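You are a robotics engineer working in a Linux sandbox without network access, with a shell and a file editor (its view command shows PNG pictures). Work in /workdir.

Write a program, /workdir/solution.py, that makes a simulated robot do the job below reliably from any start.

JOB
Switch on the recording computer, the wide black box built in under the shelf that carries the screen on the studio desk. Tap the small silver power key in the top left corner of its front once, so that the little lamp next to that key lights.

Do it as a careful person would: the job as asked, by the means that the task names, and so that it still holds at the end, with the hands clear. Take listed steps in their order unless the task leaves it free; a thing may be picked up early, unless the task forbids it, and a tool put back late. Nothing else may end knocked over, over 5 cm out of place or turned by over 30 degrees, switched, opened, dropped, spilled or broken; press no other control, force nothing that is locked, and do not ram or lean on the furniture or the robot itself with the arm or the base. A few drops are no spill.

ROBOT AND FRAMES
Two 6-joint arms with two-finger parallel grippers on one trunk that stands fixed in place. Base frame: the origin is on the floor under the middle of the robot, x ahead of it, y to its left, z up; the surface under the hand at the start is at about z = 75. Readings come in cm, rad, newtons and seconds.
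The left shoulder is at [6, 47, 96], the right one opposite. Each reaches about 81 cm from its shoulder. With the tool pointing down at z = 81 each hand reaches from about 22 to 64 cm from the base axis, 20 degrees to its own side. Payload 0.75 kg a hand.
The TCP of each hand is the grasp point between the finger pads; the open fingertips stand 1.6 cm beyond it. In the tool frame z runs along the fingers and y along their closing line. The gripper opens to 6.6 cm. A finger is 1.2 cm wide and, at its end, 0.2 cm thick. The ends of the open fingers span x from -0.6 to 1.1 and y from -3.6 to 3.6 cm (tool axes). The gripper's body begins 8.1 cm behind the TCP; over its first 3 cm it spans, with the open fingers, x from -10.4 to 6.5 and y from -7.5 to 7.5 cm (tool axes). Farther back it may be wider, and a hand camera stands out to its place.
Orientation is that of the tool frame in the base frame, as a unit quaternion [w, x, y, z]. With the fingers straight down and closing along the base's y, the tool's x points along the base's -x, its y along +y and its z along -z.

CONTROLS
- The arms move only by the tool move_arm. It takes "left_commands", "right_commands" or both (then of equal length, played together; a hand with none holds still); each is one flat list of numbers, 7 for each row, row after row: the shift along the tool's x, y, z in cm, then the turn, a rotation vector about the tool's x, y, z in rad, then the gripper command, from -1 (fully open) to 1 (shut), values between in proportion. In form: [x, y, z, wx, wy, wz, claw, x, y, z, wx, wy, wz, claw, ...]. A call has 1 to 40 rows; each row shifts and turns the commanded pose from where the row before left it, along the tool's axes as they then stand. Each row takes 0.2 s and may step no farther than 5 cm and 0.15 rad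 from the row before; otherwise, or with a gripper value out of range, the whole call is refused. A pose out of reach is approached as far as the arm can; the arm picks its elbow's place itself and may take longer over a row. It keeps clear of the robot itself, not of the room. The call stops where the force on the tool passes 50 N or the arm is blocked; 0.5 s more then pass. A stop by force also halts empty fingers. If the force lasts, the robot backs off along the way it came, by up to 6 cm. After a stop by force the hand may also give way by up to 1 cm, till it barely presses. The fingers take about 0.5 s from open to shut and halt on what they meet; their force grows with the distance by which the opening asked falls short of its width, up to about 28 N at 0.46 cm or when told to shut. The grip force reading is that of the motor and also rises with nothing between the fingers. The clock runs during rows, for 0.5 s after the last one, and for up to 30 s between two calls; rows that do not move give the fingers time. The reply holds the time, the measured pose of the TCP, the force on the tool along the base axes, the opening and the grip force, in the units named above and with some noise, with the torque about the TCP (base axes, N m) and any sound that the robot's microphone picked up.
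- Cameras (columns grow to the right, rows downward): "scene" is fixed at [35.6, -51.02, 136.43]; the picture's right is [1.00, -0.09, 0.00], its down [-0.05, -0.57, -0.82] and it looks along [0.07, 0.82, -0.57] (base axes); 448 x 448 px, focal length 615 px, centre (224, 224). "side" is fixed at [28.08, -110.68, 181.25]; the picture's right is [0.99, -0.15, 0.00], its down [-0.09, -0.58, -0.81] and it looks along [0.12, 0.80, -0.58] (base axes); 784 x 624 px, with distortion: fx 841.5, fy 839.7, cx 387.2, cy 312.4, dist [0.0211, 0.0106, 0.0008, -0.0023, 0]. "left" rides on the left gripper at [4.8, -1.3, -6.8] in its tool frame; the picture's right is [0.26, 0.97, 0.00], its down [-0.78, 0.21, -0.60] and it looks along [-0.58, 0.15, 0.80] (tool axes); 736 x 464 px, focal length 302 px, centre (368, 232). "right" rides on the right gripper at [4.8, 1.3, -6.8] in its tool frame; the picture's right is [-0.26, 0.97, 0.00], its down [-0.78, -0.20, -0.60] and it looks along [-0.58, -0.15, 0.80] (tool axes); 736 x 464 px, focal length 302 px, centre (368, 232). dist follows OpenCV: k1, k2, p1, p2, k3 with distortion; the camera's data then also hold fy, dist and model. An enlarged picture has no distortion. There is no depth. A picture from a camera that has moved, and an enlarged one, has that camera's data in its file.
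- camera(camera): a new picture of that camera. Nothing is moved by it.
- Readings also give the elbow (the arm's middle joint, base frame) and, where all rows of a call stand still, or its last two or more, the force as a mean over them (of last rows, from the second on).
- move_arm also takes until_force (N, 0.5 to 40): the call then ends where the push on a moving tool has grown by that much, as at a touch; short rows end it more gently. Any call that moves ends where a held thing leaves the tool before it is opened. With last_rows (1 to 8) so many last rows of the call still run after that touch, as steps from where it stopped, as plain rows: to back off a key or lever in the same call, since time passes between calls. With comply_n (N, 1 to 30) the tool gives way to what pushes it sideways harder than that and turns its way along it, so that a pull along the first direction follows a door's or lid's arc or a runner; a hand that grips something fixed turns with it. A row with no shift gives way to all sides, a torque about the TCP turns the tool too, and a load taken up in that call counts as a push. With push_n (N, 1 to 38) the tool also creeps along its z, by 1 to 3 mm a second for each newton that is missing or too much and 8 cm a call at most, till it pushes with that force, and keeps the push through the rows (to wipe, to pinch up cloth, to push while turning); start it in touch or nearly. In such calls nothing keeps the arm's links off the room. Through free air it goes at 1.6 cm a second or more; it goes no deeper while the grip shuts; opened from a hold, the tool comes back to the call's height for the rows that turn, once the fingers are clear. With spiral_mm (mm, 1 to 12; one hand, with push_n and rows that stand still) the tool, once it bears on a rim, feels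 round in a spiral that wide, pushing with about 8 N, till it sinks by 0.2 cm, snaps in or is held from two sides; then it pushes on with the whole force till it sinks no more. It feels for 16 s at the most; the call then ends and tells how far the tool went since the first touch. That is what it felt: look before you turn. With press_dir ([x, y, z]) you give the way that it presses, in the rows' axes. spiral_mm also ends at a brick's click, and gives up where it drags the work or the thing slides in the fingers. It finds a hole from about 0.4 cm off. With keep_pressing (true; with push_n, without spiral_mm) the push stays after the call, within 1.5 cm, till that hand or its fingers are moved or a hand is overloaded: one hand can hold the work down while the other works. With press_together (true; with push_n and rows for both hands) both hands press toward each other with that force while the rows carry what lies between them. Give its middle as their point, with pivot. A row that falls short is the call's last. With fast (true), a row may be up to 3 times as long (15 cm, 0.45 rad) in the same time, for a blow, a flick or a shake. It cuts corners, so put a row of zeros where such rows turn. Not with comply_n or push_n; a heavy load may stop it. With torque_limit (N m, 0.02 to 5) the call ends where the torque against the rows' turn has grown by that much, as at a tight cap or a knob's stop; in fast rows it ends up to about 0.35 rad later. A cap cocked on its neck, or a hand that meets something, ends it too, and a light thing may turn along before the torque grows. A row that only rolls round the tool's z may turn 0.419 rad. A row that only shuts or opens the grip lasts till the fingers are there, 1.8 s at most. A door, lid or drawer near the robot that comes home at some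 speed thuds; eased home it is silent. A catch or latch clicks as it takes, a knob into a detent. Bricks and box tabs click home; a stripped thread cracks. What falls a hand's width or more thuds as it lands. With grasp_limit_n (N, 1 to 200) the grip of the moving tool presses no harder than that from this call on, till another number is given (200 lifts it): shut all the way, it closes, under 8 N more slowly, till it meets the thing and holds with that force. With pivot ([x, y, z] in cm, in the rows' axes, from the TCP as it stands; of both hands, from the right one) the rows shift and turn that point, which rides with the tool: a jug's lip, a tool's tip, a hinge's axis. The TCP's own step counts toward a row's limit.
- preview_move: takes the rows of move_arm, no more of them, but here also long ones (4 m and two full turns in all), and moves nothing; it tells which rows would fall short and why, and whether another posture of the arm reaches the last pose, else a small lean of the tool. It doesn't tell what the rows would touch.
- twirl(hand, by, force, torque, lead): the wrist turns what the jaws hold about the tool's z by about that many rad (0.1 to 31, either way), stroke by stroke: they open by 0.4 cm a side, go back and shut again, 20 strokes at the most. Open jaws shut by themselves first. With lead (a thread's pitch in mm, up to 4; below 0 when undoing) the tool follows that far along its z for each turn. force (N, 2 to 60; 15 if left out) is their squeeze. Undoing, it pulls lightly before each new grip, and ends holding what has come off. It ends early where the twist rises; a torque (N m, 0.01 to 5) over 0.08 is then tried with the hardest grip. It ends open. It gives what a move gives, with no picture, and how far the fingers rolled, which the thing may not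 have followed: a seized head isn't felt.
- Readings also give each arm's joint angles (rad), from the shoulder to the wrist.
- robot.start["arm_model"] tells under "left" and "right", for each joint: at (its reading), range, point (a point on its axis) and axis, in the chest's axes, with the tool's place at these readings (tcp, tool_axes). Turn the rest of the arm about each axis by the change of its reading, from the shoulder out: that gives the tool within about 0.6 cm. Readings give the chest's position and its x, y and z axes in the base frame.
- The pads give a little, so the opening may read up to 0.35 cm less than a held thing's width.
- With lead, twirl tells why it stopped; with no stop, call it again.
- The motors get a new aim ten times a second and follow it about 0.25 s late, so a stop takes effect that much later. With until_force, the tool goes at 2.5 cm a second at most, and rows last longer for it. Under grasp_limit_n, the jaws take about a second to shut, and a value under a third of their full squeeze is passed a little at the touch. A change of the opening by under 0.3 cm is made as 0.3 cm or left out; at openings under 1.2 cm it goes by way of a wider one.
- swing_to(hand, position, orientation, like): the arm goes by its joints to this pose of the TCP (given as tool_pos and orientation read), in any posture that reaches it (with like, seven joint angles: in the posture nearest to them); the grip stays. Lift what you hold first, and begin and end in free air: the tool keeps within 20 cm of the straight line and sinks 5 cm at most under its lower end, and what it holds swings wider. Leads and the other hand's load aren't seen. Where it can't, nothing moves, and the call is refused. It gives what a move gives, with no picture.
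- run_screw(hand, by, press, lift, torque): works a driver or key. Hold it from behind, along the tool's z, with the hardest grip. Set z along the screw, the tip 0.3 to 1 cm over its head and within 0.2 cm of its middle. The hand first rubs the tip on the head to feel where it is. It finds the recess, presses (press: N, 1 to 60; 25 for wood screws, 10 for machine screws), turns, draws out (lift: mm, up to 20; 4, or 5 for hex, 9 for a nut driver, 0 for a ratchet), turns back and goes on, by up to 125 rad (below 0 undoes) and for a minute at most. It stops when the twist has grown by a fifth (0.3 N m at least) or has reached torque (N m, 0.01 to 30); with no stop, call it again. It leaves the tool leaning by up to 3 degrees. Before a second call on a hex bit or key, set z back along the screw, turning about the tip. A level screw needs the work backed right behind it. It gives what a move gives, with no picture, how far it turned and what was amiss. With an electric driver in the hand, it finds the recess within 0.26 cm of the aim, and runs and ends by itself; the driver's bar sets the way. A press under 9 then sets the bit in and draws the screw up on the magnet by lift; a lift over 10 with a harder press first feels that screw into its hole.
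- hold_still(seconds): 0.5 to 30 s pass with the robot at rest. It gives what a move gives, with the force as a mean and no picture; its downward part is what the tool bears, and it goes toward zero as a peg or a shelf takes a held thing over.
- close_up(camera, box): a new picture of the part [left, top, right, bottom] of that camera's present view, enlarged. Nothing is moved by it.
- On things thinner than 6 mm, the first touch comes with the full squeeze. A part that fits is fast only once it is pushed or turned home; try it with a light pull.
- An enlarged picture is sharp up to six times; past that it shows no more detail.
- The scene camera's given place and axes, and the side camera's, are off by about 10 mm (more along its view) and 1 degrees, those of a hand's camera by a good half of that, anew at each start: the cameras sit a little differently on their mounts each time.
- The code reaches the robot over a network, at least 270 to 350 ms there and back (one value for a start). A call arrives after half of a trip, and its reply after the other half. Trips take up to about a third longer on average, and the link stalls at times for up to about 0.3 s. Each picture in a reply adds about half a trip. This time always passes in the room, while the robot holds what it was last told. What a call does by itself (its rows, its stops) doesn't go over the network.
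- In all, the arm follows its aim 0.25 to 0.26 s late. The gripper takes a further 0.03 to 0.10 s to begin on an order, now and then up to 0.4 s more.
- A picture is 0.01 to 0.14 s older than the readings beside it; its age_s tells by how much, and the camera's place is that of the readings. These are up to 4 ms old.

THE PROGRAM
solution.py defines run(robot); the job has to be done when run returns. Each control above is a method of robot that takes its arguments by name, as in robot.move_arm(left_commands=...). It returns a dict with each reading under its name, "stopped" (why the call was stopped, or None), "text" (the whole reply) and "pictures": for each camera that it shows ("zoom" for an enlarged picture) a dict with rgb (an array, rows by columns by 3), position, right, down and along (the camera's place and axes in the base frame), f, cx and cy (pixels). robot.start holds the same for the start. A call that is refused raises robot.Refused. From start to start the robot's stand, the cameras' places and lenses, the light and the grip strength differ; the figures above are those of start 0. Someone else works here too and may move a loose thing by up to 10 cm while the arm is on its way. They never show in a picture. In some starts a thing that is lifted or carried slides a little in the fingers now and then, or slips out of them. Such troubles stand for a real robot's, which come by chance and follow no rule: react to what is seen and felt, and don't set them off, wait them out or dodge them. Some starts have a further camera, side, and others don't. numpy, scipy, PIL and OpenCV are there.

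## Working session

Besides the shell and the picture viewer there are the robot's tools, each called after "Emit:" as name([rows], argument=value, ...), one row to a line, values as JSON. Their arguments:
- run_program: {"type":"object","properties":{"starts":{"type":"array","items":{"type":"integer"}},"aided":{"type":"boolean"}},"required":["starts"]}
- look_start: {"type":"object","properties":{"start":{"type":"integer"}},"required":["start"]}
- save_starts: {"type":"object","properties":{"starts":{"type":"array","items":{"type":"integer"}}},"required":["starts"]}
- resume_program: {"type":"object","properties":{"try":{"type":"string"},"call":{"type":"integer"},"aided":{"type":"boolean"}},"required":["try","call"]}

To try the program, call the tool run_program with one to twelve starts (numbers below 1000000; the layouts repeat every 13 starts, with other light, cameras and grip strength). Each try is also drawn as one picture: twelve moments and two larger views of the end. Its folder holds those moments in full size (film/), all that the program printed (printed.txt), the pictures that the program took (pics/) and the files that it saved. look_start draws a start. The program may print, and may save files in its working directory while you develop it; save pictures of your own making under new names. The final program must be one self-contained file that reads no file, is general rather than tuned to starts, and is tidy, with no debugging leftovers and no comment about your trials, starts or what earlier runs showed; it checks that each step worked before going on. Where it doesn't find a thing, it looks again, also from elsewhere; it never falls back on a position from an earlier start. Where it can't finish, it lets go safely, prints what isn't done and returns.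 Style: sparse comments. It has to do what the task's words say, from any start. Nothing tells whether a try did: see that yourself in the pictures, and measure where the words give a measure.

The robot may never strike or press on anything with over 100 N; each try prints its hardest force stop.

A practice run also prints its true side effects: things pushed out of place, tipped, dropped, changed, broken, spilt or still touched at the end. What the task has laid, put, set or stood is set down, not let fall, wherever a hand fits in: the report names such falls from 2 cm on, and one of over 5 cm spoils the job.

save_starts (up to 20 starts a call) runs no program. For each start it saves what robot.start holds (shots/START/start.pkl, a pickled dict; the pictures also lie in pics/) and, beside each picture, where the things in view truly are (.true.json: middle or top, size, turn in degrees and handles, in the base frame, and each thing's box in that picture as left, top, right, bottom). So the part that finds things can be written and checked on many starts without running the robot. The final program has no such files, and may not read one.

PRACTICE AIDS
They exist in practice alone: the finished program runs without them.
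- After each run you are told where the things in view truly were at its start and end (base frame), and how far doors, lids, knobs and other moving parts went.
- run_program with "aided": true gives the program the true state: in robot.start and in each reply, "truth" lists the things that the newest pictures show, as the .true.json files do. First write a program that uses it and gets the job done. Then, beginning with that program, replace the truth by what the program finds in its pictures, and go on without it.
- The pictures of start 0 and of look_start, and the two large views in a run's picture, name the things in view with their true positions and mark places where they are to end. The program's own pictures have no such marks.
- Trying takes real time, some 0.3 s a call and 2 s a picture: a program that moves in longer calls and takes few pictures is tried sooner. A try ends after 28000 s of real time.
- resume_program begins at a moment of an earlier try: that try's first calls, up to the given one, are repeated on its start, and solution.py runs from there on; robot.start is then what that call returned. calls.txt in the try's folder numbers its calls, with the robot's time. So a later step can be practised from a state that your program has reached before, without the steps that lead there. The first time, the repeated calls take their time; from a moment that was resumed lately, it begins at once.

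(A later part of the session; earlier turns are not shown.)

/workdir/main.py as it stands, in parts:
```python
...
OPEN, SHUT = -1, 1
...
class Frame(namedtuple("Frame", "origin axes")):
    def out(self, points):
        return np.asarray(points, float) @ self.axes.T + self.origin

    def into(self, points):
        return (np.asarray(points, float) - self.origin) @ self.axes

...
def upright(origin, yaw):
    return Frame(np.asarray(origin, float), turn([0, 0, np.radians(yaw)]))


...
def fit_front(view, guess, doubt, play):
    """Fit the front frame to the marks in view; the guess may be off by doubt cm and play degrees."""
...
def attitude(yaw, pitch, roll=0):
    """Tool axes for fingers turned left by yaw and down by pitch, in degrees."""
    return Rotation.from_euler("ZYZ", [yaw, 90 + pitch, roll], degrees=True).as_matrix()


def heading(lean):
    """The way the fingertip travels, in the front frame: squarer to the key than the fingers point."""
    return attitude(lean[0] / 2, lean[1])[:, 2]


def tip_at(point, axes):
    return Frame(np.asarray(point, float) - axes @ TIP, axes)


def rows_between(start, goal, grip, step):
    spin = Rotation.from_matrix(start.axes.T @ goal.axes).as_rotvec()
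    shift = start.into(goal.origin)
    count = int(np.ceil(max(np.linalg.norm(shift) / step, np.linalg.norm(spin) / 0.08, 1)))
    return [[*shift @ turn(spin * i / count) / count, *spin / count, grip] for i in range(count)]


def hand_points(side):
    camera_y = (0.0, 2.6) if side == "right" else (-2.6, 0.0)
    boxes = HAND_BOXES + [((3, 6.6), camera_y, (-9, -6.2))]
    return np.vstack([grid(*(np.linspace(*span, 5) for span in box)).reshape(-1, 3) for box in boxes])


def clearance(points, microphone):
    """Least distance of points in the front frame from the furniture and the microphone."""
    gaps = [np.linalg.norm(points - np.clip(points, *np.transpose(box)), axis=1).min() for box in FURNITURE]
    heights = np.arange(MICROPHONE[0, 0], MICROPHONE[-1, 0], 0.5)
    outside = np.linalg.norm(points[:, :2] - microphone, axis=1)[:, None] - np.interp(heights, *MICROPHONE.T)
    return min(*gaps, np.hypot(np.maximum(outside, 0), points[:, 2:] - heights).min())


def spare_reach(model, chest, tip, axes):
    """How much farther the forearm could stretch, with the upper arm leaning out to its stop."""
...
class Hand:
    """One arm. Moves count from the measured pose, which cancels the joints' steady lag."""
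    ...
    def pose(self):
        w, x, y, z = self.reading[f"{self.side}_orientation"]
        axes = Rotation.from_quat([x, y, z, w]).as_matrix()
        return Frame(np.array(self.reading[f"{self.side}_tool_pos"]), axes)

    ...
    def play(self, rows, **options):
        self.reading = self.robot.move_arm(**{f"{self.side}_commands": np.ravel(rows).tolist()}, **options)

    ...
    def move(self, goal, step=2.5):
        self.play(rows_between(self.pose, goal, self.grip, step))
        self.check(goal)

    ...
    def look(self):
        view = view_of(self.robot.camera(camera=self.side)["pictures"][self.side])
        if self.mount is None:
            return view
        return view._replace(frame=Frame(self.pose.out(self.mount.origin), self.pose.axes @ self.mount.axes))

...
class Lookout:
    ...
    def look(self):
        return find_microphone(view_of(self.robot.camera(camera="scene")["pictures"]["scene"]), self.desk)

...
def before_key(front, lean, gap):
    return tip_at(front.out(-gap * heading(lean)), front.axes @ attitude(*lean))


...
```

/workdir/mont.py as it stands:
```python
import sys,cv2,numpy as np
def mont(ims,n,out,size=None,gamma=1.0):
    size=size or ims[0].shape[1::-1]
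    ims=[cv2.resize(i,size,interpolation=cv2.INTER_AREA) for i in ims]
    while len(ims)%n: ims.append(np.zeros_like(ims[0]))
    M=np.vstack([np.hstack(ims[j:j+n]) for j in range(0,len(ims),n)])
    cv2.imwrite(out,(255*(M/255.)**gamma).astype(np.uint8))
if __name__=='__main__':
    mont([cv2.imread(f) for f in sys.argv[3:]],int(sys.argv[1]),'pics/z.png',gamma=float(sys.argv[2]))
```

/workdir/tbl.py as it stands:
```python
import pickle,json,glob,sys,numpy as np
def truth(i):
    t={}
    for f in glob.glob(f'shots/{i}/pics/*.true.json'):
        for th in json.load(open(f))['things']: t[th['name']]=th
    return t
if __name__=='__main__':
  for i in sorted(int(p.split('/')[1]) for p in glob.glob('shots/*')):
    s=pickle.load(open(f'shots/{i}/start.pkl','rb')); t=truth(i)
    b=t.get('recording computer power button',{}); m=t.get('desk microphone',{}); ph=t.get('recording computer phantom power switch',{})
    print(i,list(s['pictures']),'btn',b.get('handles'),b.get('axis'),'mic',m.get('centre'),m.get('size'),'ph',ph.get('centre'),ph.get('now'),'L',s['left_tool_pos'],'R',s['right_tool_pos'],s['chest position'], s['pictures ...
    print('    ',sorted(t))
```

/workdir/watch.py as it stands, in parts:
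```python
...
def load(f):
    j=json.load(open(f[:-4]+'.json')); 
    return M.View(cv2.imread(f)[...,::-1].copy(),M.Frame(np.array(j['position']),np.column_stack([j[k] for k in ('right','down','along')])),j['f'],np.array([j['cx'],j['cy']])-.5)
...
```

Emit:
run_program(starts=[56,69,82,29,26,35])

```text
start 56: the program ran to its end; ended at 56 s after 35 calls; force stops 0; side effects: none; picture: runs/008_start56/film.png
truly, at the start (base frame, cm): recording computer power button middle [63.5, 4.5, 84.8], slid to -0.0 (shut 0.0, open 0.3); desk microphone middle [54.6, 12.6, 89.2], turned -4.0 degrees; escape key middle [30.0, -28.6, 76.7], slid to -0.0 (shut 0.0, open 0.3); trackball middle [47.3, -33.5, 77.4], turned -24.0 degrees; recording computer gain knob middle [61.8, -11.5, 80.5], turned to -0.0 degrees (shut 0.0, open 270.0); recording computer monitor knob middle [61.3, -18.9, 80.5], turned to 135.0 degrees (shut 0.0, open 270.0); recording computer phantom power switch middle [61.7, -3.4, 79.8], turned to -0.0 degrees (shut 0.0, open 50.0); space bar middle [29.7, -39.6, 76.7], slid to -0.0 (shut 0.0, open 0.3); recording computer phones knob middle [60.8, -26.4, 80.5], turned to 135.0 degrees (shut 0.0, open 270.0); microphone lead middle [58.6, 0.5, 75.7]; computer keyboard middle [34.3, -47.7, 76.2], turned -92.0 degrees
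truly, at the end (base frame, cm): recording computer power button middle [63.5, 4.5, 84.8], slid to -0.0 (shut 0.0, open 0.3); desk microphone middle [54.6, 12.6, 89.2], turned -4.0 degrees; microphone lead middle [58.6, 0.5, 75.7]; recording computer phantom power switch middle [61.7, -3.4, 79.8], turned to -0.0 degrees (shut 0.0, open 50.0); recording computer gain knob middle [61.8, -11.5, 80.5], turned to -0.0 degrees (shut 0.0, open 270.0); escape key middle [30.0, -28.6, 76.7], slid to -0.0 (shut 0.0, open 0.3); trackball middle [47.3, -33.5, 77.4], turned -24.0 degrees; recording computer phones knob middle [60.8, -26.4, 80.5], turned to 135.0 degrees (shut 0.0, open 270.0); space bar middle [29.7, -39.6, 76.7], slid to -0.0 (shut 0.0, open 0.3)
truly, parts that move: recording computer power button slides from 0 (shut) to 3 (open) mm: -0 at the start, -0 to 1.9 on the way, -0 at the end; escape key slides from 0 (shut) to 3 (open) mm: -0 at the start, -0 to -0 on the way, -0 at the end; recording computer gain knob turns from 0 (shut) to 270 (open) degrees: -0 at the start, -0 to -0 on the way, -0 at the end; recording computer monitor knob turns from 0 (shut) to 270 (open) degrees: 135 at the start, 135 to 135 on the way, 135 at the end; recording computer phantom power switch turns from 0 (shut) to 50 (open) degrees: -0 at the start, -0 to -0 on the way, -0 at the end; space bar slides from 0 (shut) to 3 (open) mm: -0 at the start, -0 to -0 on the way, -0 at the end; recording computer phones knob turns from 0 (shut) to 270 (open) degrees: 135 at the start, 135 to 135 on the way, 135 at the end
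The recording computer is on.

start 69: the program ran to its end; ended at 57 s after 35 calls; force stops 0; side effects: none; picture: runs/008_start69/film.png
truly, at the start (base frame, cm): recording computer power button middle [63.5, 4.5, 84.8], slid to -0.0 (shut 0.0, open 0.3); desk microphone middle [54.6, 12.6, 89.2], turned -4.0 degrees; escape key middle [30.0, -28.6, 76.7], slid to -0.0 (shut 0.0, open 0.3); recording computer gain knob middle [61.8, -11.4, 80.5], turned to 0.0 degrees (shut 0.0, open 270.0); recording computer phantom power switch middle [61.7, -3.4, 79.8], turned to -0.0 degrees (shut 0.0, open 50.0); recording computer monitor knob middle [61.3, -18.9, 80.5], turned to 135.0 degrees (shut 0.0, open 270.0); trackball middle [47.3, -33.5, 77.4], turned -24.0 degrees; microphone lead middle [58.6, 0.5, 75.7]; recording computer phones knob middle [60.8, -26.4, 80.5], turned to 135.0 degrees (shut 0.0, open 270.0); space bar middle [29.7, -39.6, 76.7], slid to -0.0 (shut 0.0, open 0.3)
truly, at the end (base frame, cm): recording computer power button middle [63.5, 4.5, 84.8], slid to -0.0 (shut 0.0, open 0.3); desk microphone middle [54.6, 12.6, 89.2], turned -4.0 degrees; microphone lead middle [58.6, 0.5, 75.7]; recording computer phantom power switch middle [61.7, -3.4, 79.8], turned to -0.0 degrees (shut 0.0, open 50.0); recording computer gain knob middle [61.8, -11.4, 80.5], turned to 0.0 degrees (shut 0.0, open 270.0); escape key middle [30.0, -28.6, 76.7], slid to -0.0 (shut 0.0, open 0.3); recording computer monitor knob middle [61.3, -18.9, 80.5], turned to 135.0 degrees (shut 0.0, open 270.0); trackball middle [47.3, -33.5, 77.4], turned -24.0 degrees; recording computer phones knob middle [60.8, -26.4, 80.5], turned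 to 135.0 degrees (shut 0.0, open 270.0)
truly, parts that move: recording computer power button slides from 0 (shut) to 3 (open) mm: -0 at the start, -0 to 2.1 on the way, -0 at the end; escape key slides from 0 (shut) to 3 (open) mm: -0 at the start, -0 to -0 on the way, -0 at the end; recording computer gain knob turns from 0 (shut) to 270 (open) degrees: 0 at the start, 0 to 0 on the way, 0 at the end; recording computer phantom power switch turns from 0 (shut) to 50 (open) degrees: -0 at the start, -0 to -0 on the way, -0 at the end; recording computer monitor knob turns from 0 (shut) to 270 (open) degrees: 135 at the start, 135 to 135 on the way, 135 at the end; recording computer phones knob turns from 0 (shut) to 270 (open) degrees: 135 at the start, 135 to 135 on the way, 135 at the end; space bar slides from 0 (shut) to 3 (open) mm: -0 at the start, -0 to -0 on the way, -0 at the end
The recording computer is on.

start 82: the program ran to its end; ended at 58 s after 35 calls; force stops 0; side effects: none; picture: runs/008_start82/film.png
truly, at the start (base frame, cm): recording computer power button middle [63.5, 4.5, 84.8], slid to -0.0 (shut 0.0, open 0.3); desk microphone middle [54.6, 12.6, 89.2], turned -4.0 degrees; escape key middle [30.0, -28.6, 76.7], slid to -0.0 (shut 0.0, open 0.3); microphone lead middle [58.6, 0.5, 75.7]; recording computer phantom power switch middle [61.7, -3.4, 79.8], turned to -0.0 degrees (shut 0.0, open 50.0); recording computer gain knob middle [61.8, -11.4, 80.5], turned to -0.0 degrees (shut 0.0, open 270.0); recording computer monitor knob middle [61.3, -18.9, 80.5], turned to 135.0 degrees (shut 0.0, open 270.0); trackball middle [47.3, -33.5, 77.4], turned -24.0 degrees; space bar middle [29.7, -39.6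, 76.7], slid to -0.0 (shut 0.0, open 0.3)
truly, at the end (base frame, cm): recording computer power button middle [63.5, 4.5, 84.8], slid to -0.0 (shut 0.0, open 0.3); desk microphone middle [54.6, 12.6, 89.2], turned -4.0 degrees; microphone lead middle [58.6, 0.5, 75.7]; recording computer phantom power switch middle [61.7, -3.4, 79.8], turned to -0.0 degrees (shut 0.0, open 50.0); escape key middle [30.0, -28.6, 76.7], slid to -0.0 (shut 0.0, open 0.3); recording computer gain knob middle [61.8, -11.4, 80.5], turned to -0.0 degrees (shut 0.0, open 270.0); trackball middle [47.3, -33.5, 77.4], turned -24.0 degrees
truly, parts that move: recording computer power button slides from 0 (shut) to 3 (open) mm: -0 at the start, -0 to 1.9 on the way, -0 at the end; escape key slides from 0 (shut) to 3 (open) mm: -0 at the start, -0 to -0 on the way, -0 at the end; recording computer phantom power switch turns from 0 (shut) to 50 (open) degrees: -0 at the start, -0 to -0 on the way, -0 at the end; recording computer gain knob turns from 0 (shut) to 270 (open) degrees: -0 at the start, -0 to -0 on the way, -0 at the end; recording computer monitor knob turns from 0 (shut) to 270 (open) degrees: 135 at the start, 135 to 135 on the way, 135 at the end; space bar slides from 0 (shut) to 3 (open) mm: -0 at the start, -0 to -0 on the way, -0 at the end; recording computer phones knob turns from 0 (shut) to 270 (open) degrees: 135 at the start, 135 to 135 on the way, 135 at the end
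The recording computer is on.

start 29: the program ran to its end; ended at 55 s after 35 calls; force stops 0; side effects: none; picture: runs/008_start29/film.png
truly, at the start (base frame, cm): recording computer power button middle [62.7, 8.1, 84.0], slid to -0.0 (shut 0.0, open 0.3); desk microphone middle [52.9, 15.0, 88.4], turned 3.0 degrees; escape key middle [33.5, -28.8, 75.9], slid to -0.0 (shut 0.0, open 0.3); trackball middle [51.3, -31.6, 76.6], turned -17.0 degrees; recording computer gain knob middle [62.9, -7.9, 79.7], turned to -0.0 degrees (shut 0.0, open 270.0); recording computer monitor knob middle [63.4, -15.4, 79.7], turned to 135.0 degrees (shut 0.0, open 270.0); space bar middle [34.5, -39.8, 75.9], slid to -0.0 (shut 0.0, open 0.3); recording computer phantom power switch middle [61.9, 0.0, 79.0], turned to -0.0 degrees (shut 0.0, open 50.0); recording computer phones knob middle [63.8, -22.9, 79.7], turned to 135.0 degrees (shut 0.0, open 270.0); microphone lead middle [58.3, 3.6, 74.9]; computer keyboard middle [40.1, -47.3, 75.4], turned -85.0 degrees
truly, at the end (base frame, cm): recording computer power button middle [62.7, 8.1, 84.0], slid to -0.0 (shut 0.0, open 0.3); desk microphone middle [52.9, 15.0, 88.4], turned 3.0 degrees; escape key middle [33.5, -28.8, 75.9], slid to -0.0 (shut 0.0, open 0.3); space bar middle [34.5, -39.8, 75.9], slid to -0.0 (shut 0.0, open 0.3); trackball middle [51.3, -31.6, 76.6], turned -17.0 degrees; computer keyboard middle [40.1, -47.3, 75.4], turned -85.0 degrees; microphone lead middle [58.3, 3.6, 74.9]; recording computer phantom power switch middle [61.9, 0.0, 79.0], turned to -0.0 degrees (shut 0.0, open 50.0); recording computer gain knob middle [62.9, -7.9, 79.7], turned to -0.0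 degrees (shut 0.0, open 270.0); enter key middle [35.7, -52.7, 75.9], slid to -0.0 (shut 0.0, open 0.3); recording computer monitor knob middle [63.4, -15.4, 79.7], turned to 135.0 degrees (shut 0.0, open 270.0); desk mat middle [44.6, -54.8, 74.6], turned 5.0 degrees; recording computer phones knob middle [63.8, -22.9, 79.7], turned to 135.0 degrees (shut 0.0, open 270.0); headphone amplifier left knob middle [67.9, -51.7, 77.7], turned to 0.0 degrees (shut 0.0, open 270.0)
truly, parts that move: recording computer power button slides from 0 (shut) to 3 (open) mm: -0 at the start, -0 to 3 on the way, -0 at the end; escape key slides from 0 (shut) to 3 (open) mm: -0 at the start, -0 to -0 on the way, -0 at the end; recording computer gain knob turns from 0 (shut) to 270 (open) degrees: -0 at the start, -0 to -0 on the way, -0 at the end; recording computer monitor knob turns from 0 (shut) to 270 (open) degrees: 135 at the start, 135 to 135 on the way, 135 at the end; space bar slides from 0 (shut) to 3 (open) mm: -0 at the start, -0 to -0 on the way, -0 at the end; recording computer phantom power switch turns from 0 (shut) to 50 (open) degrees: -0 at the start, -0 to -0 on the way, -0 at the end; recording computer phones knob turns from 0 (shut) to 270 (open) degrees: 135 at the start, 135 to 135 on the way, 135 at the end; enter key slides from 0 (shut) to 3 (open) mm: -0 at the start, -0 to -0 on the way, -0 at the end
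The recording computer is on.

start 26: the program ran to its end; ended at 56 s after 35 calls; force stops 0; side effects: none; picture: runs/008_start26/film.png
truly, at the start (base frame, cm): recording computer power button middle [60.9, 3.0, 84.5], slid to -0.0 (shut 0.0, open 0.3); desk microphone middle [51.1, 10.0, 88.9], turned 3.0 degrees; escape key middle [31.5, -33.8, 76.4], slid to -0.0 (shut 0.0, open 0.3); recording computer phantom power switch middle [60.0, -5.1, 79.5], turned to -0.0 degrees (shut 0.0, open 50.0); recording computer gain knob middle [61.1, -13.0, 80.2], turned to -0.0 degrees (shut 0.0, open 270.0); microphone lead middle [56.5, -1.5, 75.4]; recording computer monitor knob middle [61.5, -20.5, 80.2], turned to 135.0 degrees (shut 0.0, open 270.0)
truly, at the end (base frame, cm): recording computer power button middle [60.9, 3.0, 84.5], slid to -0.0 (shut 0.0, open 0.3); desk microphone middle [51.1, 10.0, 88.9], turned 3.0 degrees; microphone lead middle [56.5, -1.5, 75.4]; recording computer phantom power switch middle [60.0, -5.1, 79.5], turned to -0.0 degrees (shut 0.0, open 50.0); recording computer gain knob middle [61.1, -13.0, 80.2], turned to -0.0 degrees (shut 0.0, open 270.0); escape key middle [31.5, -33.8, 76.4], slid to -0.0 (shut 0.0, open 0.3); recording computer monitor knob middle [61.5, -20.5, 80.2], turned to 135.0 degrees (shut 0.0, open 270.0); recording computer phones knob middle [61.8, -28.0, 80.2], turned to 135.0 degrees (shut 0.0, open 270.0); trackball middle [49.3, -36.7, 77.1], turned -17.0 degrees
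truly, parts that move: recording computer power button slides from 0 (shut) to 3 (open) mm: -0 at the start, -0 to 2 on the way, -0 at the end; escape key slides from 0 (shut) to 3 (open) mm: -0 at the start, -0 to -0 on the way, -0 at the end; recording computer phantom power switch turns from 0 (shut) to 50 (open) degrees: -0 at the start, -0 to -0 on the way, -0 at the end; recording computer gain knob turns from 0 (shut) to 270 (open) degrees: -0 at the start, -0 to -0 on the way, -0 at the end; recording computer monitor knob turns from 0 (shut) to 270 (open) degrees: 135 at the start, 135 to 135 on the way, 135 at the end; recording computer phones knob turns from 0 (shut) to 270 (open) degrees: 135 at the start, 135 to 135 on the way, 135 at the end; space bar slides from 0 (shut) to 3 (open) mm: -0 at the start, -0 to -0 on the way, -0 at the end
The recording computer is on.

start 35: the program ran to its end; ended at 55 s after 35 calls; force stops 0; side effects: none; picture: runs/008_start35/film.png
truly, at the start (base frame, cm): recording computer power button middle [59.5, 6.1, 84.1], slid to -0.0 (shut 0.0, open 0.3); desk microphone middle [50.2, 13.8, 88.5], turned -1.0 degrees; recording computer gain knob middle [58.5, -9.9, 79.8], turned to -0.0 degrees (shut 0.0, open 270.0); escape key middle [27.5, -28.5, 76.0], slid to -0.0 (shut 0.0, open 0.3); recording computer phantom power switch middle [58.0, -1.9, 79.1], turned to -0.0 degrees (shut 0.0, open 50.0); recording computer monitor knob middle [58.3, -17.4, 79.8], turned to 135.0 degrees (shut 0.0, open 270.0); microphone lead middle [54.7, 1.9, 75.0]; recording computer phones knob middle [58.2, -24.9, 79.8], turned to 135.0 degrees (shut 0.0, open 270.0); trackball middle [45.0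, -32.6, 76.7], turned -21.0 degrees; space bar middle [27.7, -39.5, 76.0], slid to -0.0 (shut 0.0, open 0.3); wide screen middle [72.5, -26.7, 112.1], turned -91.0 degrees
truly, at the end (base frame, cm): recording computer power button middle [59.5, 6.1, 84.1], slid to -0.0 (shut 0.0, open 0.3); desk microphone middle [50.2, 13.8, 88.5], turned -1.0 degrees; escape key middle [27.5, -28.5, 76.0], slid to -0.0 (shut 0.0, open 0.3); space bar middle [27.7, -39.5, 76.0], slid to -0.0 (shut 0.0, open 0.3); trackball middle [45.0, -32.6, 76.7], turned -21.0 degrees; computer keyboard middle [32.7, -47.4, 75.5], turned -89.0 degrees; microphone lead middle [54.7, 1.9, 75.0]; recording computer phantom power switch middle [58.0, -1.9, 79.1], turned to -0.0 degrees (shut 0.0, open 50.0); enter key middle [27.9, -52.5, 76.0], slid to -0.0 (shut 0.0, open 0.3); recording computer gain knob middle [58.5, -9.9, 79.8], turned to -0.0 degrees (shut 0.0, open 270.0); recording computer phones knob middle [58.2, -24.9, 79.8], turned to 135.0 degrees (shut 0.0, open 270.0); desk mat middle [36.6, -55.2, 74.7], turned 0.0 degrees; recording computer monitor knob middle [58.3, -17.4, 79.8], turned to 135.0 degrees (shut 0.0, open 270.0); headphone amplifier left knob middle [60.1, -53.9, 77.8], turned to 0.0 degrees (shut 0.0, open 270.0); wide screen middle [72.5, -26.7, 112.1], turned -91.0 degrees
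truly, parts that move: recording computer power button slides from 0 (shut) to 3 (open) mm: -0 at the start, -0 to 3 on the way, -0 at the end; recording computer gain knob turns from 0 (shut) to 270 (open) degrees: -0 at the start, -0 to -0 on the way, -0 at the end; escape key slides from 0 (shut) to 3 (open) mm: -0 at the start, -0 to -0 on the way, -0 at the end; recording computer phantom power switch turns from 0 (shut) to 50 (open) degrees: -0 at the start, -0 to -0 on the way, -0 at the end; recording computer monitor knob turns from 0 (shut) to 270 (open) degrees: 135 at the start, 135 to 135 on the way, 135 at the end; recording computer phones knob turns from 0 (shut) to 270 (open) degrees: 135 at the start, 135 to 135 on the way, 135 at the end; space bar slides from 0 (shut) to 3 (open) mm: -0 at the start, -0 to -0 on the way, -0 at the end; enter key slides from 0 (shut) to 3 (open) mm: -0 at the start, -0 to -0 on the way, -0 at the end
The recording computer is on.
```

```bash
cd /workdir && for n in 56 69 82 29 26 35; do echo == $n; grep -B2 -A2 "TAP" runs/008_start$n/log.txt | sed 's/rot \[[^]]*\]//; s/key \[[^]]*\]//; s/None//; s/  */ /g' | cut -c1-190; done; python - <<'EOF'
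import glob,cv2
from mont import mont
mont([cv2.imread(glob.glob(f'runs/008_start{n}/pics/*zoom.png')[0]) for n in (56,69,82,29,26,35)],3,'pics/z.png',size=(490,310),gamma=0.7)
EOF
```

```text
== 56
fit_front d [-0.08 0.11 0.07] tip [-2.18 -0.78 0.64] xx.x.xx.... 0.2s
 move right 38.4 tip [-1.52 -0.67 0.75] F [-11.3, -4.5, 10.6] [ 0.77 1.04 0. 0.97 1.06 -0.12 -0.49] []
 TAP24 right 43.1 tip [-0.53 1.09 0.02] F [2.2, 5.1, -5.5] [ 0.77 1.15 0. 0.78 1.78 -0.1 -1.23] stopped in row 20 (right hand): the force on the tool changed by as much as was asked; the com
fit_front d [0. 0. 0.] tip [-0.53 1.09 0.02] ........... 0.1s
 move right 45.4 tip [-3.99 -0.63 0.58] F [14.1, 7.9, -12.8] [ 0.8 0.98 0. 1.09 0.91 -0.15 -0.33] []
== 69
fit_front d [-0.05 0.07 0.14] tip [-2.21 -0.8 0.73] xx.x.x..... 0.2s
 move right 39.6 tip [-1.51 -0.57 0.58] F [-11.3, -4.3, 9.6] [ 0.77 1.05 0. 0.96 1.13 -0.12 -0.56] []
 TAP23 right 43.5 tip [-0.3 0.22 0.18] F [3.0, 2.1, -7.3] [ 0.76 1.12 0. 0.83 1.61 -0.1 -1.06] stopped in row 15 (right hand): the force on the tool changed by as much as was asked; the comm
fit_front d [-0.1 0.2 0.42] tip [-0.18 0.02 -0.24] .x.x.x..... 0.2s
 move right 46.1 tip [-3.72 -1.45 0.31] F [14.7, 7.3, -13.2] [ 0.79 0.96 0. 1.12 0.92 -0.16 -0.34] []
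== 82
fit_front d [-0.03 0.01 0.09] tip [-2.14 -0.85 0.81] xx.x.x..... 0.2s
 move right 38.9 tip [-1.55 -0.54 0.61] F [-11.7, -5.3, 10.1] [ 0.77 1.04 0. 0.97 1.03 -0.11 -0.46] []
 TAP23 right 44.6 tip [-0.32 1.6 -0.45] F [0.2, 2.9, -3.3] [ 0.77 1.18 0. 0.72 2.15 -0.09 -1.59] stopped in row 23 (right hand): the force on the tool changed by as much as was asked; the co
fit_front d [0. 0. 0.] tip [-0.32 1.6 -0.45] ........... 0.1s
 move right 47.1 tip [-3.88 -0.08 0. ] F [13.0, 7.6, -14.4] [ 0.79 1. 0. 1.06 0.88 -0.12 -0.3 ] []
== 29
fit_front d [ 0. -0.05 -0.08] tip [-2.31 -0.12 0.83] .x.x..x..x. 0.2s
 move left 38.2 tip [-1.57 -0.11 0.69] F [-14.7, 16.6, 6.1] [ 0.89 1.03 0. 1.02 -1.5 0.95 0.56] []
 TAP23 left 42.7 tip [ 0.09 -0.06 -0.11] F [5.1, -9.6, 0.1] [ 0.86 1.1 0. 0.92 -1.47 0.94 0.52] stopped in row 19 (left hand): the force on the tool changed by as much as was asked; the comm
fit_front d [ 0. 0. -0.02] tip [ 0.09 -0.06 -0.08] .x.x....... 0.2s
 move left 45.2 tip [-3.7 -0.24 0.56] F [15.2, -17.9, -8.5] [ 0.92 0.99 0. 1.1 -1.49 0.98 0.58] []
== 26
fit_front d [-0.01 0.01 -0.02] tip [-2.38 -0.63 0.8 ] xx.x.xxx... 0.2s
 move right 39.1 tip [-1.69 -0.34 0.4 ] F [-14.5, -14.1, 7.2] [ 0.84 0.97 0. 1.21 0.74 -0.41 -0.07] []
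 TAP23 right 43.5 tip [-0.18 0.51 -0.04] F [0.8, 2.3, -0.1] [ 0.83 1.04 0. 1.09 0.8 -0.36 -0.14] stopped in row 17 (right hand): the force on the tool changed by as much as was asked; the co
fit_front d [ 0.02 -0.08 0.03] tip [-0.19 0.59 -0.08] .x...xx.... 0.2s
 move right 46.2 tip [-3.88 -0.76 0.23] F [15.2, 15.1, -10.4] [ 0.86 0.91 0. 1.32 0.73 -0.44 -0.05] []
== 35
fit_front d [-0.1 0.07 0.22] tip [-2.25 -0.4 0.69] .x.x....... 0.2s
 move left 38.2 tip [-1.7 -0.11 0.4 ] F [-14.0, 16.1, 5.5] [ 0.94 0.96 0. 1.13 -1.41 0.94 0.57] []
 TAP23 left 42.3 tip [-0.02 -0.09 0.13] F [-2.4, 1.9, 0.8] [ 0.92 1.01 0. 1.04 -1.4 0.93 0.52] stopped in row 17 (left hand): the force on the tool changed by as much as was asked; the comma
fit_front d [-0.1 -0.01 -0.03] tip [ 0.07 -0.07 0.16] .x.x....... 0.2s
 move left 44.9 tip [-3.62 -0.28 0.84] F [13.4, -17.9, -9.0] [ 0.98 0.92 0. 1.2 -1.4 0.97 0.57] []
```

View /workdir/pics/z.png

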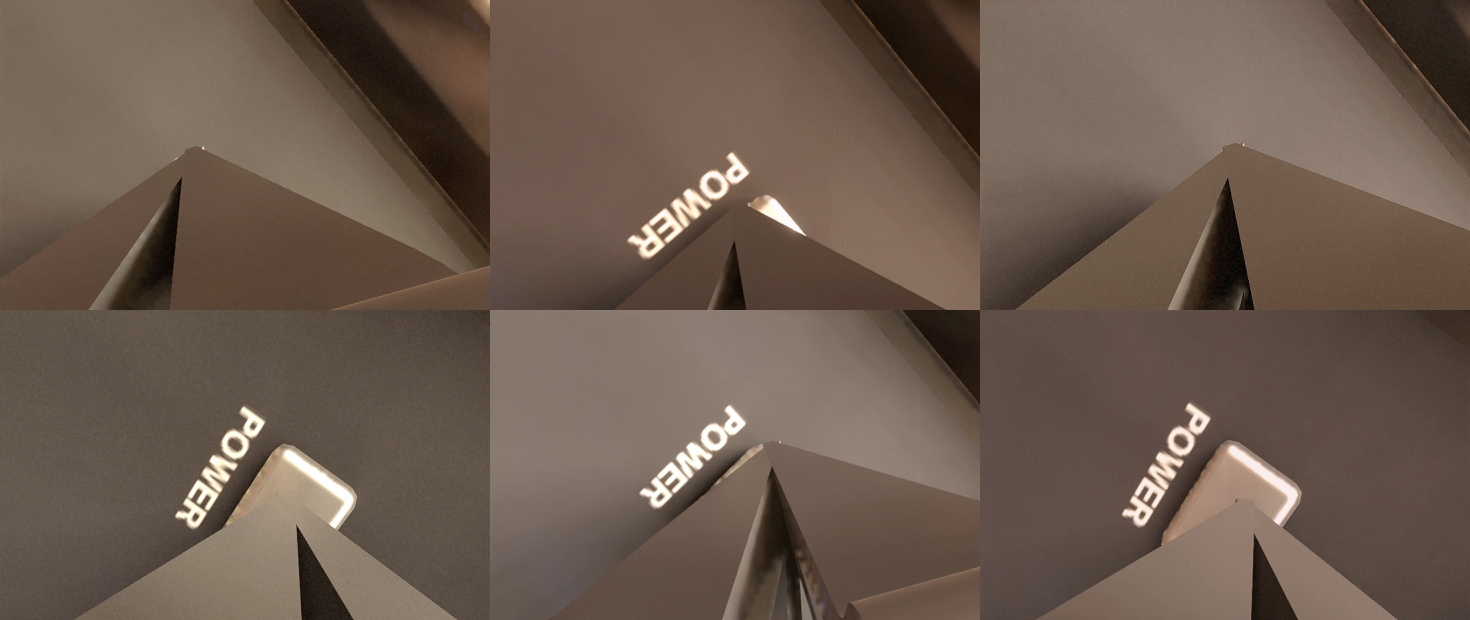

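```bash
cd /workdir && tail -13 runs/008_start82/calls.txt | tr '\n' ';'; cat > mkexp.py <<'EOF'
import sys,pickle,numpy as np
run,side,cases=sys.argv[1:4]
log=pickle.load(open(f'runs/{run}/log.pkl','rb'))
fr=[r[0] for n,a,r in log if n=='fit_front'][5]
mo=[r[0] for n,a,r in log if n=='fit_mount'][-1]
open('solution.py','w').write(open('main.py').read()+f'''
def run(robot):
    np.set_printoptions(precision=2, suppress=True, linewidth=200)
    hand = Hand(robot, {side!r}); hand.grip = SHUT
    front = Frame(np.array({fr[0].tolist()}), np.array({fr[1].tolist()}))
    hand.mount = Frame(np.array({mo[0].tolist()}), np.array({mo[1].tolist()}))
    for lean, hy, hp in {cases}:
        hand.move(tip_at(front.out(-9 * heading(lean) + [0,0,1]), hand.pose.axes), 0.8)
        hand.move(before_key(front, lean, 9), 0.8)
        hand.move(before_key(front, lean, 6), 0.8)
        hand.move(before_key(front, lean, 4), 0.8)
        way = front.axes @ attitude(hy, hp)[:, 2]
        hand.move(tip_at(front.origin - 2.6 * way, hand.pose.axes), 0.4)
        hand.move(tip_at(front.origin - 2.1 * way, hand.pose.axes), 0.4)
        front, marks = fit_front(hand.look(), front, 1.2, 0.7)
        for gap in (1.7, 1.3):
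            hand.move(tip_at(front.origin - gap * way, hand.pose.axes), 0.4)
        a, ja = front.into(hand.tip), np.array(hand.joints)
        deep = tip_at(front.origin + 1.5 * way, hand.pose.axes)
        hand.play(rows_between(hand.pose, deep, SHUT, 0.13), until_force=12)
        f2, m2 = fit_front(hand.look(), front, 0.8, 0.7)
        print(lean, hy, hp, len(marks), a, front.into(hand.tip), f2.into(hand.tip), len(m2), ja[[1,4,5]], np.round(1000 * (hand.joints - ja))[[0,1,3,4,5]], (hand.reading['stopped'] or '')[8:18], 'click' in hand.reading['text'])
        robot.close_up(camera=hand.side, box=[270, 110, 470, 236])
    hand.move(tip_at(front.out(-13 * heading(lean) + [0,0,1]), hand.pose.axes), 0.8)
''')
EOF
python mkexp.py 008_start82 right "[((40,20,30),20,20),((40,20,30),0,10),((40,20,30),-20,5),((28,20,30),14,20),((28,20,30),0,10),((28,20,30),-20,5)]"
python - <<'EOF'
import pickle,numpy as np,main as M
from itertools import product
from tbl import truth
for i in (0,4):
    s=pickle.load(open(f'shots/{i}/start.pkl','rb'))
    b=truth(i)['recording computer power button'];k=np.array(b['handles'][0]);n=np.array(b['axis']);y=np.degrees(np.arctan2(n[1],n[0]))
    front=M.upright(k,y); chest=M.Frame(np.array(s["chest position"]), np.transpose(s["chest axes"]))
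    body=M.hand_points('right')-M.TIP; o=[]
    for yw in range(16,41,4):
        R=[]
        for lean in product([yw],(10,15,20,25),range(0,91,15)):
            axes=M.attitude(*lean)
            R.append((round(M.spare_reach(s['arm_model']['right'],chest,k,front.axes@axes),1),round(min(M.clearance(body@axes.T+d*M.heading(lean),np.array([-9.1,7.5])) for d in (0.4,-2.5,-6)),1),lean))
        o.append('%.1f %.1f %s |'%max(r for r in R if r[1]>=1.3))
    print(i,*o)
EOF
```

```text
23 35.4 s camera;24 37.0 s move_arm;25 37.3 s camera;26 38.9 s move_arm;27 44.6 s move_arm;28 44.9 s camera;29 45.4 s close_up;30 47.1 s move_arm;31 50.4 s move_arm;32 50.7 s camera;33 52.4 s move_arm;34 54.5 s move_arm;35 57.8 s swing_to;Traceback (most recent call last):
  File "<stdin>", line 14, in <module>
ValueError: max() iterable argument is empty
```

Emit:
resume_program(try="008_start82", call=24)

```text
start 82: the program ran to its end; ended at 165 s after 73 calls; force stops 0; side effects: none; picture: runs/009_start82/film.png
truly, at the start (base frame, cm): recording computer power button middle [63.5, 4.5, 84.8], slid to -0.0 (shut 0.0, open 0.3); desk microphone middle [54.6, 12.6, 89.2], turned -4.0 degrees; escape key middle [30.0, -28.6, 76.7], slid to -0.0 (shut 0.0, open 0.3); microphone lead middle [58.6, 0.5, 75.7]; recording computer phantom power switch middle [61.7, -3.4, 79.8], turned to -0.0 degrees (shut 0.0, open 50.0); recording computer gain knob middle [61.8, -11.4, 80.5], turned to -0.0 degrees (shut 0.0, open 270.0); recording computer monitor knob middle [61.3, -18.9, 80.5], turned to 135.0 degrees (shut 0.0, open 270.0); trackball middle [47.3, -33.5, 77.4], turned -24.0 degrees; space bar middle [29.7, -39.6, 76.7], slid to -0.0 (shut 0.0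, open 0.3)
truly, at the end (base frame, cm): recording computer power button middle [63.5, 4.5, 84.8], slid to -0.0 (shut 0.0, open 0.3); desk microphone middle [54.6, 12.6, 89.2], turned -4.0 degrees; recording computer phantom power switch middle [61.7, -3.4, 79.8], turned to -0.0 degrees (shut 0.0, open 50.0); microphone lead middle [58.6, 0.5, 75.7]; recording computer gain knob middle [61.8, -11.4, 80.5], turned to -0.0 degrees (shut 0.0, open 270.0); recording computer monitor knob middle [61.3, -18.9, 80.5], turned to 135.0 degrees (shut 0.0, open 270.0); escape key middle [30.0, -28.6, 76.7], slid to -0.0 (shut 0.0, open 0.3)
truly, parts that move: recording computer power button slides from 0 (shut) to 3 (open) mm: -0 at the start, -0 to 3 on the way, -0 at the end; escape key slides from 0 (shut) to 3 (open) mm: -0 at the start, -0 to -0 on the way, -0 at the end; recording computer phantom power switch turns from 0 (shut) to 50 (open) degrees: -0 at the start, -0 to -0 on the way, -0 at the end; recording computer gain knob turns from 0 (shut) to 270 (open) degrees: -0 at the start, -0 to -0 on the way, -0 at the end; recording computer monitor knob turns from 0 (shut) to 270 (open) degrees: 135 at the start, 135 to 135 on the way, 135 at the end; space bar slides from 0 (shut) to 3 (open) mm: -0 at the start, -0 to -0 on the way, -0 at the end; recording computer phones knob turns from 0 (shut) to 270 (open) degrees: 135 at the start, 135 to 135 on the way, 135 at the end
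(40, 20, 30) 20 20 4 [-1.17 -0.44  0.51] [-0.19  1.53 -0.34] [-0.19  1.53 -0.34] 0 [ 1.06  1.11 -0.11] [   4.  124. -226. 1145.    5.] in row 20  True
(40, 20, 30) 0 10 2 [-1.3   0.02  0.1 ] [-0.45  2.11  0.2 ] [-0.45  2.11  0.2 ] 0 [ 1.08  1.11 -0.12] [   0.  106. -218. 1052.   34.] in row 22  True
(40, 20, 30) -20 5 2 [-1.2   0.46  0.15] [-0.56  1.34 -0.01] [-0.56  1.34 -0.01] 0 [ 1.1   1.26 -0.12] [ -11.   56. -109.  506.   49.]  True
(28, 20, 30) 14 20 5 [-1.18 -0.3   0.5 ] [ 0.07  0.45 -0.19] [-0.07  0.46 -0.48] 2 [ 1.13  1.68 -0.37] [ -12.   96. -176.  206.    3.]  True
(28, 20, 30) 0 10 4 [-1.31  0.11  0.28] [ 0.03  0.67 -0.26] [ 0.03  0.67 -0.26] 0 [ 1.14  1.64 -0.36] [ -15.   86. -161.  210.   19.]  True
(28, 20, 30) -20 5 3 [-1.29  0.41  0.14] [-0.08  0.72 -0.16] [-0.09  0.77 -0.36] 2 [ 1.16  1.7  -0.36] [ -19.   62. -122.  177.   24.] in row 21  True
```

```bash
cd /workdir && python - <<'EOF'
import glob,cv2
from mont import mont
fs=sorted(glob.glob('runs/009_start82/pics/*_right.png'))[-12:]
mont([cv2.imread(f)[60:280,200:540] for f in fs],4,'pics/z.png',size=(374,242),gamma=0.6)
EOF
```

```text
(no output)
```

View /workdir/pics/z.png

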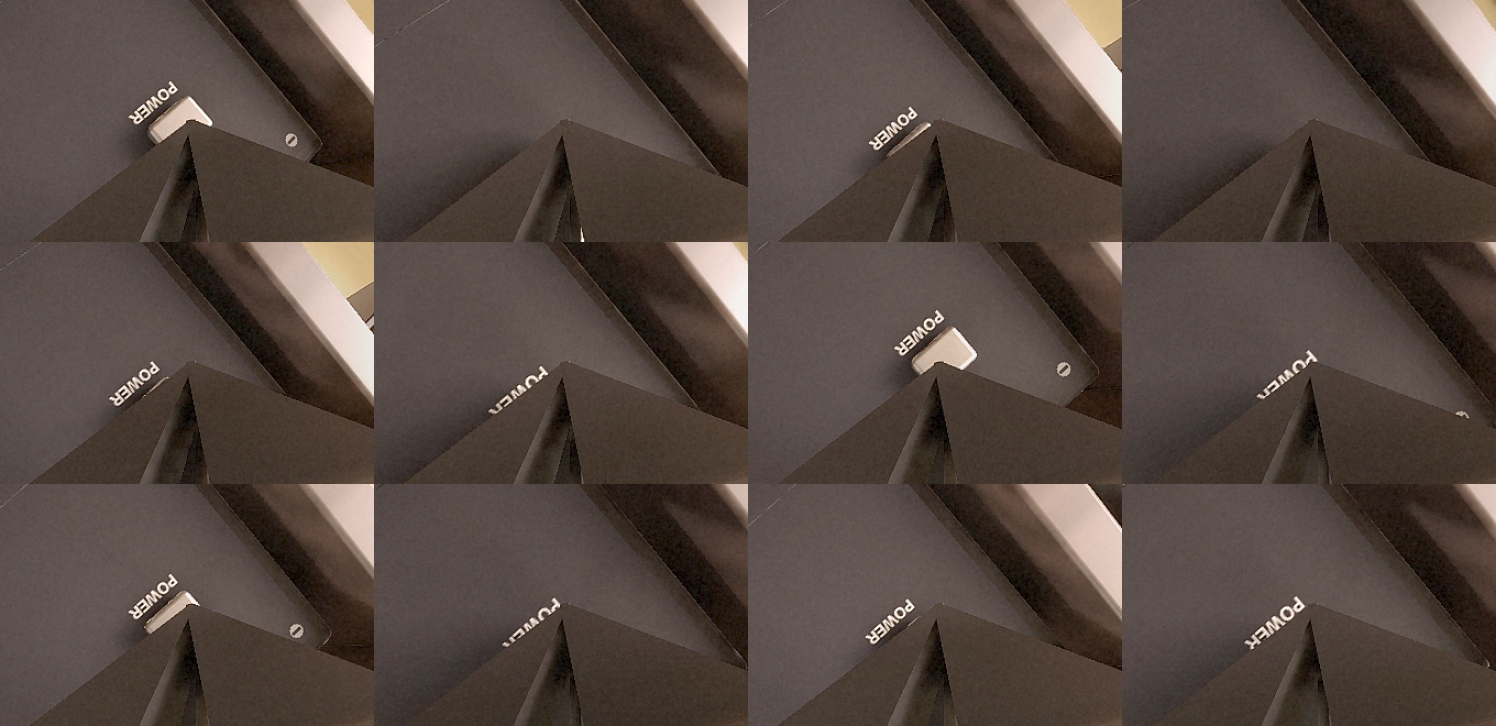

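```bash
cd /workdir && python - <<'EOF'
import pickle,numpy as np,main as M
from itertools import product
from tbl import truth
def setup(i):
    s=pickle.load(open(f'shots/{i}/start.pkl','rb'))
    b=truth(i)['recording computer power button'];k=np.array(b['handles'][0]);n=np.array(b['axis']);y=np.degrees(np.arctan2(n[1],n[0]))
    return s,M.upright(k,y),M.Frame(np.array(s["chest position"]), np.transpose(s["chest axes"]))
S={i:setup(i) for i in (0,4,6,10,1,9)}
print('layouts',list(S))
for side,yaws in (('right',range(6,35,4)),('left',(0,2,4,6))):
  body=M.hand_points(side)-M.TIP
  for yw in yaws:
    R=[]
    for lean in product([yw],(5,10,15,20,25),range(0,91,15)):
        axes=M.attitude(*lean)
        R.append((round(float(min(M.clearance(body@axes.T+d*M.heading(lean),np.array([-9.1,7.5])) for d in (0.4,-2.5,-6,-11))),1),lean))
    R.sort(reverse=True)
    lean=R[0][1]
    print(side,*R[:4],[round(float(M.spare_reach(s['arm_model'][side],c,f.origin,f.axes@M.attitude(*lean))),1) for s,f,c in S.values()])
EOF
grep -n camera runs/008_start26/calls.txt | tail -4 | tr '\n' ';'
python mkexp.py 008_start26 right "[((22,10,15),11,10),((22,10,15),-5,10),((18,10,15),9,10),((26,20,30),13,20),((12,10,60),6,10),((10,20,75),5,20)]"
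```

```text
layouts [0, 4, 6, 10, 1, 9]
right (1.3, (6, 5, 90)) (1.1, (6, 10, 90)) (0.9, (6, 15, 45)) (0.9, (6, 10, 45)) [-0.7, -4.8, -0.0, 1.9, 4.1, -3.5]
right (1.7, (10, 5, 45)) (1.6, (10, 10, 90)) (1.5, (10, 10, 45)) (1.5, (10, 5, 30)) [0.2, -3.8, 0.9, 2.8, 5.1, -2.5]
right (2.4, (14, 5, 45)) (2.3, (14, 5, 30)) (2.2, (14, 10, 45)) (2.1, (14, 10, 90)) [1.0, -2.8, 1.8, 3.7, 5.9, -1.5]
right (3.0, (18, 5, 30)) (2.9, (18, 10, 45)) (2.6, (18, 15, 45)) (2.6, (18, 10, 15)) [1.7, -1.9, 2.5, 4.5, 6.7, -0.6]
right (3.1, (22, 10, 30)) (2.9, (22, 10, 45)) (2.8, (22, 10, 15)) (2.8, (22, 5, 30)) [3.0, -0.6, 3.9, 5.9, 8.3, 0.8]
right (2.8, (26, 10, 30)) (2.5, (26, 15, 30)) (2.4, (26, 10, 15)) (2.4, (26, 5, 30)) [3.5, 0.1, 4.4, 6.5, 8.9, 1.5]
right (2.2, (30, 15, 30)) (2.1, (30, 10, 30)) (1.9, (30, 15, 15)) (1.9, (30, 10, 15)) [4.4, 1.0, 5.3, 7.4, 10.0, 2.5]
right (1.9, (34, 15, 30)) (1.7, (34, 15, 15)) (1.6, (34, 20, 30)) (1.5, (34, 10, 30)) [4.6, 1.5, 5.6, 7.8, 10.4, 2.9]
left (1.2, (0, 5, 60)) (0.9, (0, 10, 60)) (0.6, (0, 15, 75)) (0.5, (0, 25, 75)) [0.6, 2.0, -0.5, 1.1, -2.0, 4.2]
left (1.5, (2, 5, 60)) (1.1, (2, 10, 60)) (0.9, (2, 25, 75)) (0.9, (2, 15, 75)) [0.0, 1.5, -1.1, 0.5, -2.5, 3.7]
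left (1.6, (4, 5, 60)) (1.4, (4, 10, 60)) (1.2, (4, 25, 75)) (1.2, (4, 20, 75)) [-0.5, 1.0, -1.6, -0.1, -3.1, 3.2]
left (1.6, (6, 10, 60)) (1.6, (6, 5, 60)) (1.5, (6, 25, 75)) (1.5, (6, 20, 75)) [-0.4, 1.2, -1.6, -0.0, -3.1, 3.5]
23:23 35.6 s camera;25:25 37.6 s camera;28:28 43.9 s camera;32:32 49.8 s camera;
```

```bash
cd /workdir && python mkexp.py 008_start26 right "[((26,15,30),13,15),((22,10,15),11,10),((22,10,15),0,5),((18,10,15),9,10),((14,5,30),7,5),((14,10,45),7,10),((22,10,45),11,10),((18,5,30),9,5)]"
```

```text
(no output)
```

Emit:
resume_program(try="008_start26", call=24)

```text
start 26: the program ran to its end; ended at 193 s after 97 calls; force stops 0; side effects: none; picture: runs/010_start26/film.png
truly, at the start (base frame, cm): recording computer power button middle [60.9, 3.0, 84.5], slid to -0.0 (shut 0.0, open 0.3); desk microphone middle [51.1, 10.0, 88.9], turned 3.0 degrees; escape key middle [31.5, -33.8, 76.4], slid to -0.0 (shut 0.0, open 0.3); recording computer phantom power switch middle [60.0, -5.1, 79.5], turned to -0.0 degrees (shut 0.0, open 50.0); recording computer gain knob middle [61.1, -13.0, 80.2], turned to -0.0 degrees (shut 0.0, open 270.0); microphone lead middle [56.5, -1.5, 75.4]; recording computer monitor knob middle [61.5, -20.5, 80.2], turned to 135.0 degrees (shut 0.0, open 270.0)
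truly, at the end (base frame, cm): recording computer power button middle [60.9, 3.0, 84.5], slid to -0.0 (shut 0.0, open 0.3); desk microphone middle [51.1, 10.0, 88.9], turned 3.0 degrees; microphone lead middle [56.5, -1.5, 75.4]; recording computer phantom power switch middle [60.0, -5.1, 79.5], turned to -0.0 degrees (shut 0.0, open 50.0); recording computer gain knob middle [61.1, -13.0, 80.2], turned to -0.0 degrees (shut 0.0, open 270.0); recording computer monitor knob middle [61.5, -20.5, 80.2], turned to 135.0 degrees (shut 0.0, open 270.0); recording computer phones knob middle [61.8, -28.0, 80.2], turned to 135.0 degrees (shut 0.0, open 270.0); trackball middle [49.3, -36.7, 77.1], turned -17.0 degrees; escape key middle [31.5, -33.8, 76.4], slid to -0.0 (shut 0.0, open 0.3)
truly, parts that move: recording computer power button slides from 0 (shut) to 3 (open) mm: -0 at the start, -0 to 2.7 on the way, -0 at the end; escape key slides from 0 (shut) to 3 (open) mm: -0 at the start, -0 to -0 on the way, -0 at the end; recording computer phantom power switch turns from 0 (shut) to 50 (open) degrees: -0 at the start, -0 to -0 on the way, -0 at the end; recording computer gain knob turns from 0 (shut) to 270 (open) degrees: -0 at the start, -0 to -0 on the way, -0 at the end; recording computer monitor knob turns from 0 (shut) to 270 (open) degrees: 135 at the start, 135 to 135 on the way, 135 at the end; recording computer phones knob turns from 0 (shut) to 270 (open) degrees: 135 at the start, 135 to 135 on the way, 135 at the end; space bar slides from 0 (shut) to 3 (open) mm: -0 at the start, -0 to -0 on the way, -0 at the end
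(26, 15, 30) 13 15 6 [-1.13 -0.3   0.38] [-0.4   0.19 -0.08] [-0.38  0.25 -0.07] 4 [ 0.99  0.83 -0.43] [ -5.  40. -66.  39.  24.] in row 10  False
(22, 10, 15) 11 10 5 [-1.29 -0.3   0.2 ] [-0.11  0.53 -0.2 ] [-0.13  0.58 -0.23] 2 [ 1.04  0.86 -0.58] [  -7.   57. -108.   51.   42.] in row 14  True
(22, 10, 15) 0 5 3 [-1.34 -0.06  0.03] [-0.08  0.32 -0.1 ] [-0.1   0.36 -0.15] 2 [ 1.05  0.85 -0.59] [-14.  40. -85.  34.  43.] in row 14  True
(18, 10, 15) 9 10 5 [-1.28 -0.25  0.18] [-0.05  0.26 -0.04] [-0.11  0.35 -0.05] 3 [ 1.07  0.99 -0.63] [-10.  49. -97.  47.  35.] in row 14  True
(14, 5, 30) 7 5 7 [-1.28 -0.08  0.16] [-0.12  0.34 -0.1 ] [-0.13  0.4  -0.11] 5 [ 1.13  0.99 -0.75] [-12.  49. -96.  35.  33.] in row 13  True
(14, 10, 45) 7 10 3 [-1.31 -0.16  0.28] [-0.03  0.17 -0.06] [ 0.01  0.2  -0.  ] 3 [ 1.09  1.1  -0.68] [-13.  51. -98.  45.  28.] in row 13  True
(22, 10, 45) 11 10 5 [-1.26 -0.27  0.16] [-0.13  0.42 -0.14] [-0.19  0.47 -0.2 ] 3 [ 1.05  0.83 -0.59] [ -9.  49. -98.  44.  41.] in row 14  True
(18, 5, 30) 9 5 6 [-1.26 -0.25  0.16] [ 0.02  0.24 -0.09] [-0.01  0.25 -0.12] 5 [ 1.1   0.87 -0.72] [ -10.   50. -100.   31.   40.] in row 14  True
```

```bash
cd /workdir && python - <<'EOF'
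import glob,cv2
from mont import mont
fs=sorted(glob.glob('runs/010_start26/pics/*_zoom.png'))[-8:]
mont([cv2.imread(f) for f in fs],4,'pics/z.png',size=(374,236),gamma=0.7)
EOF
```

```text
(no output)
```

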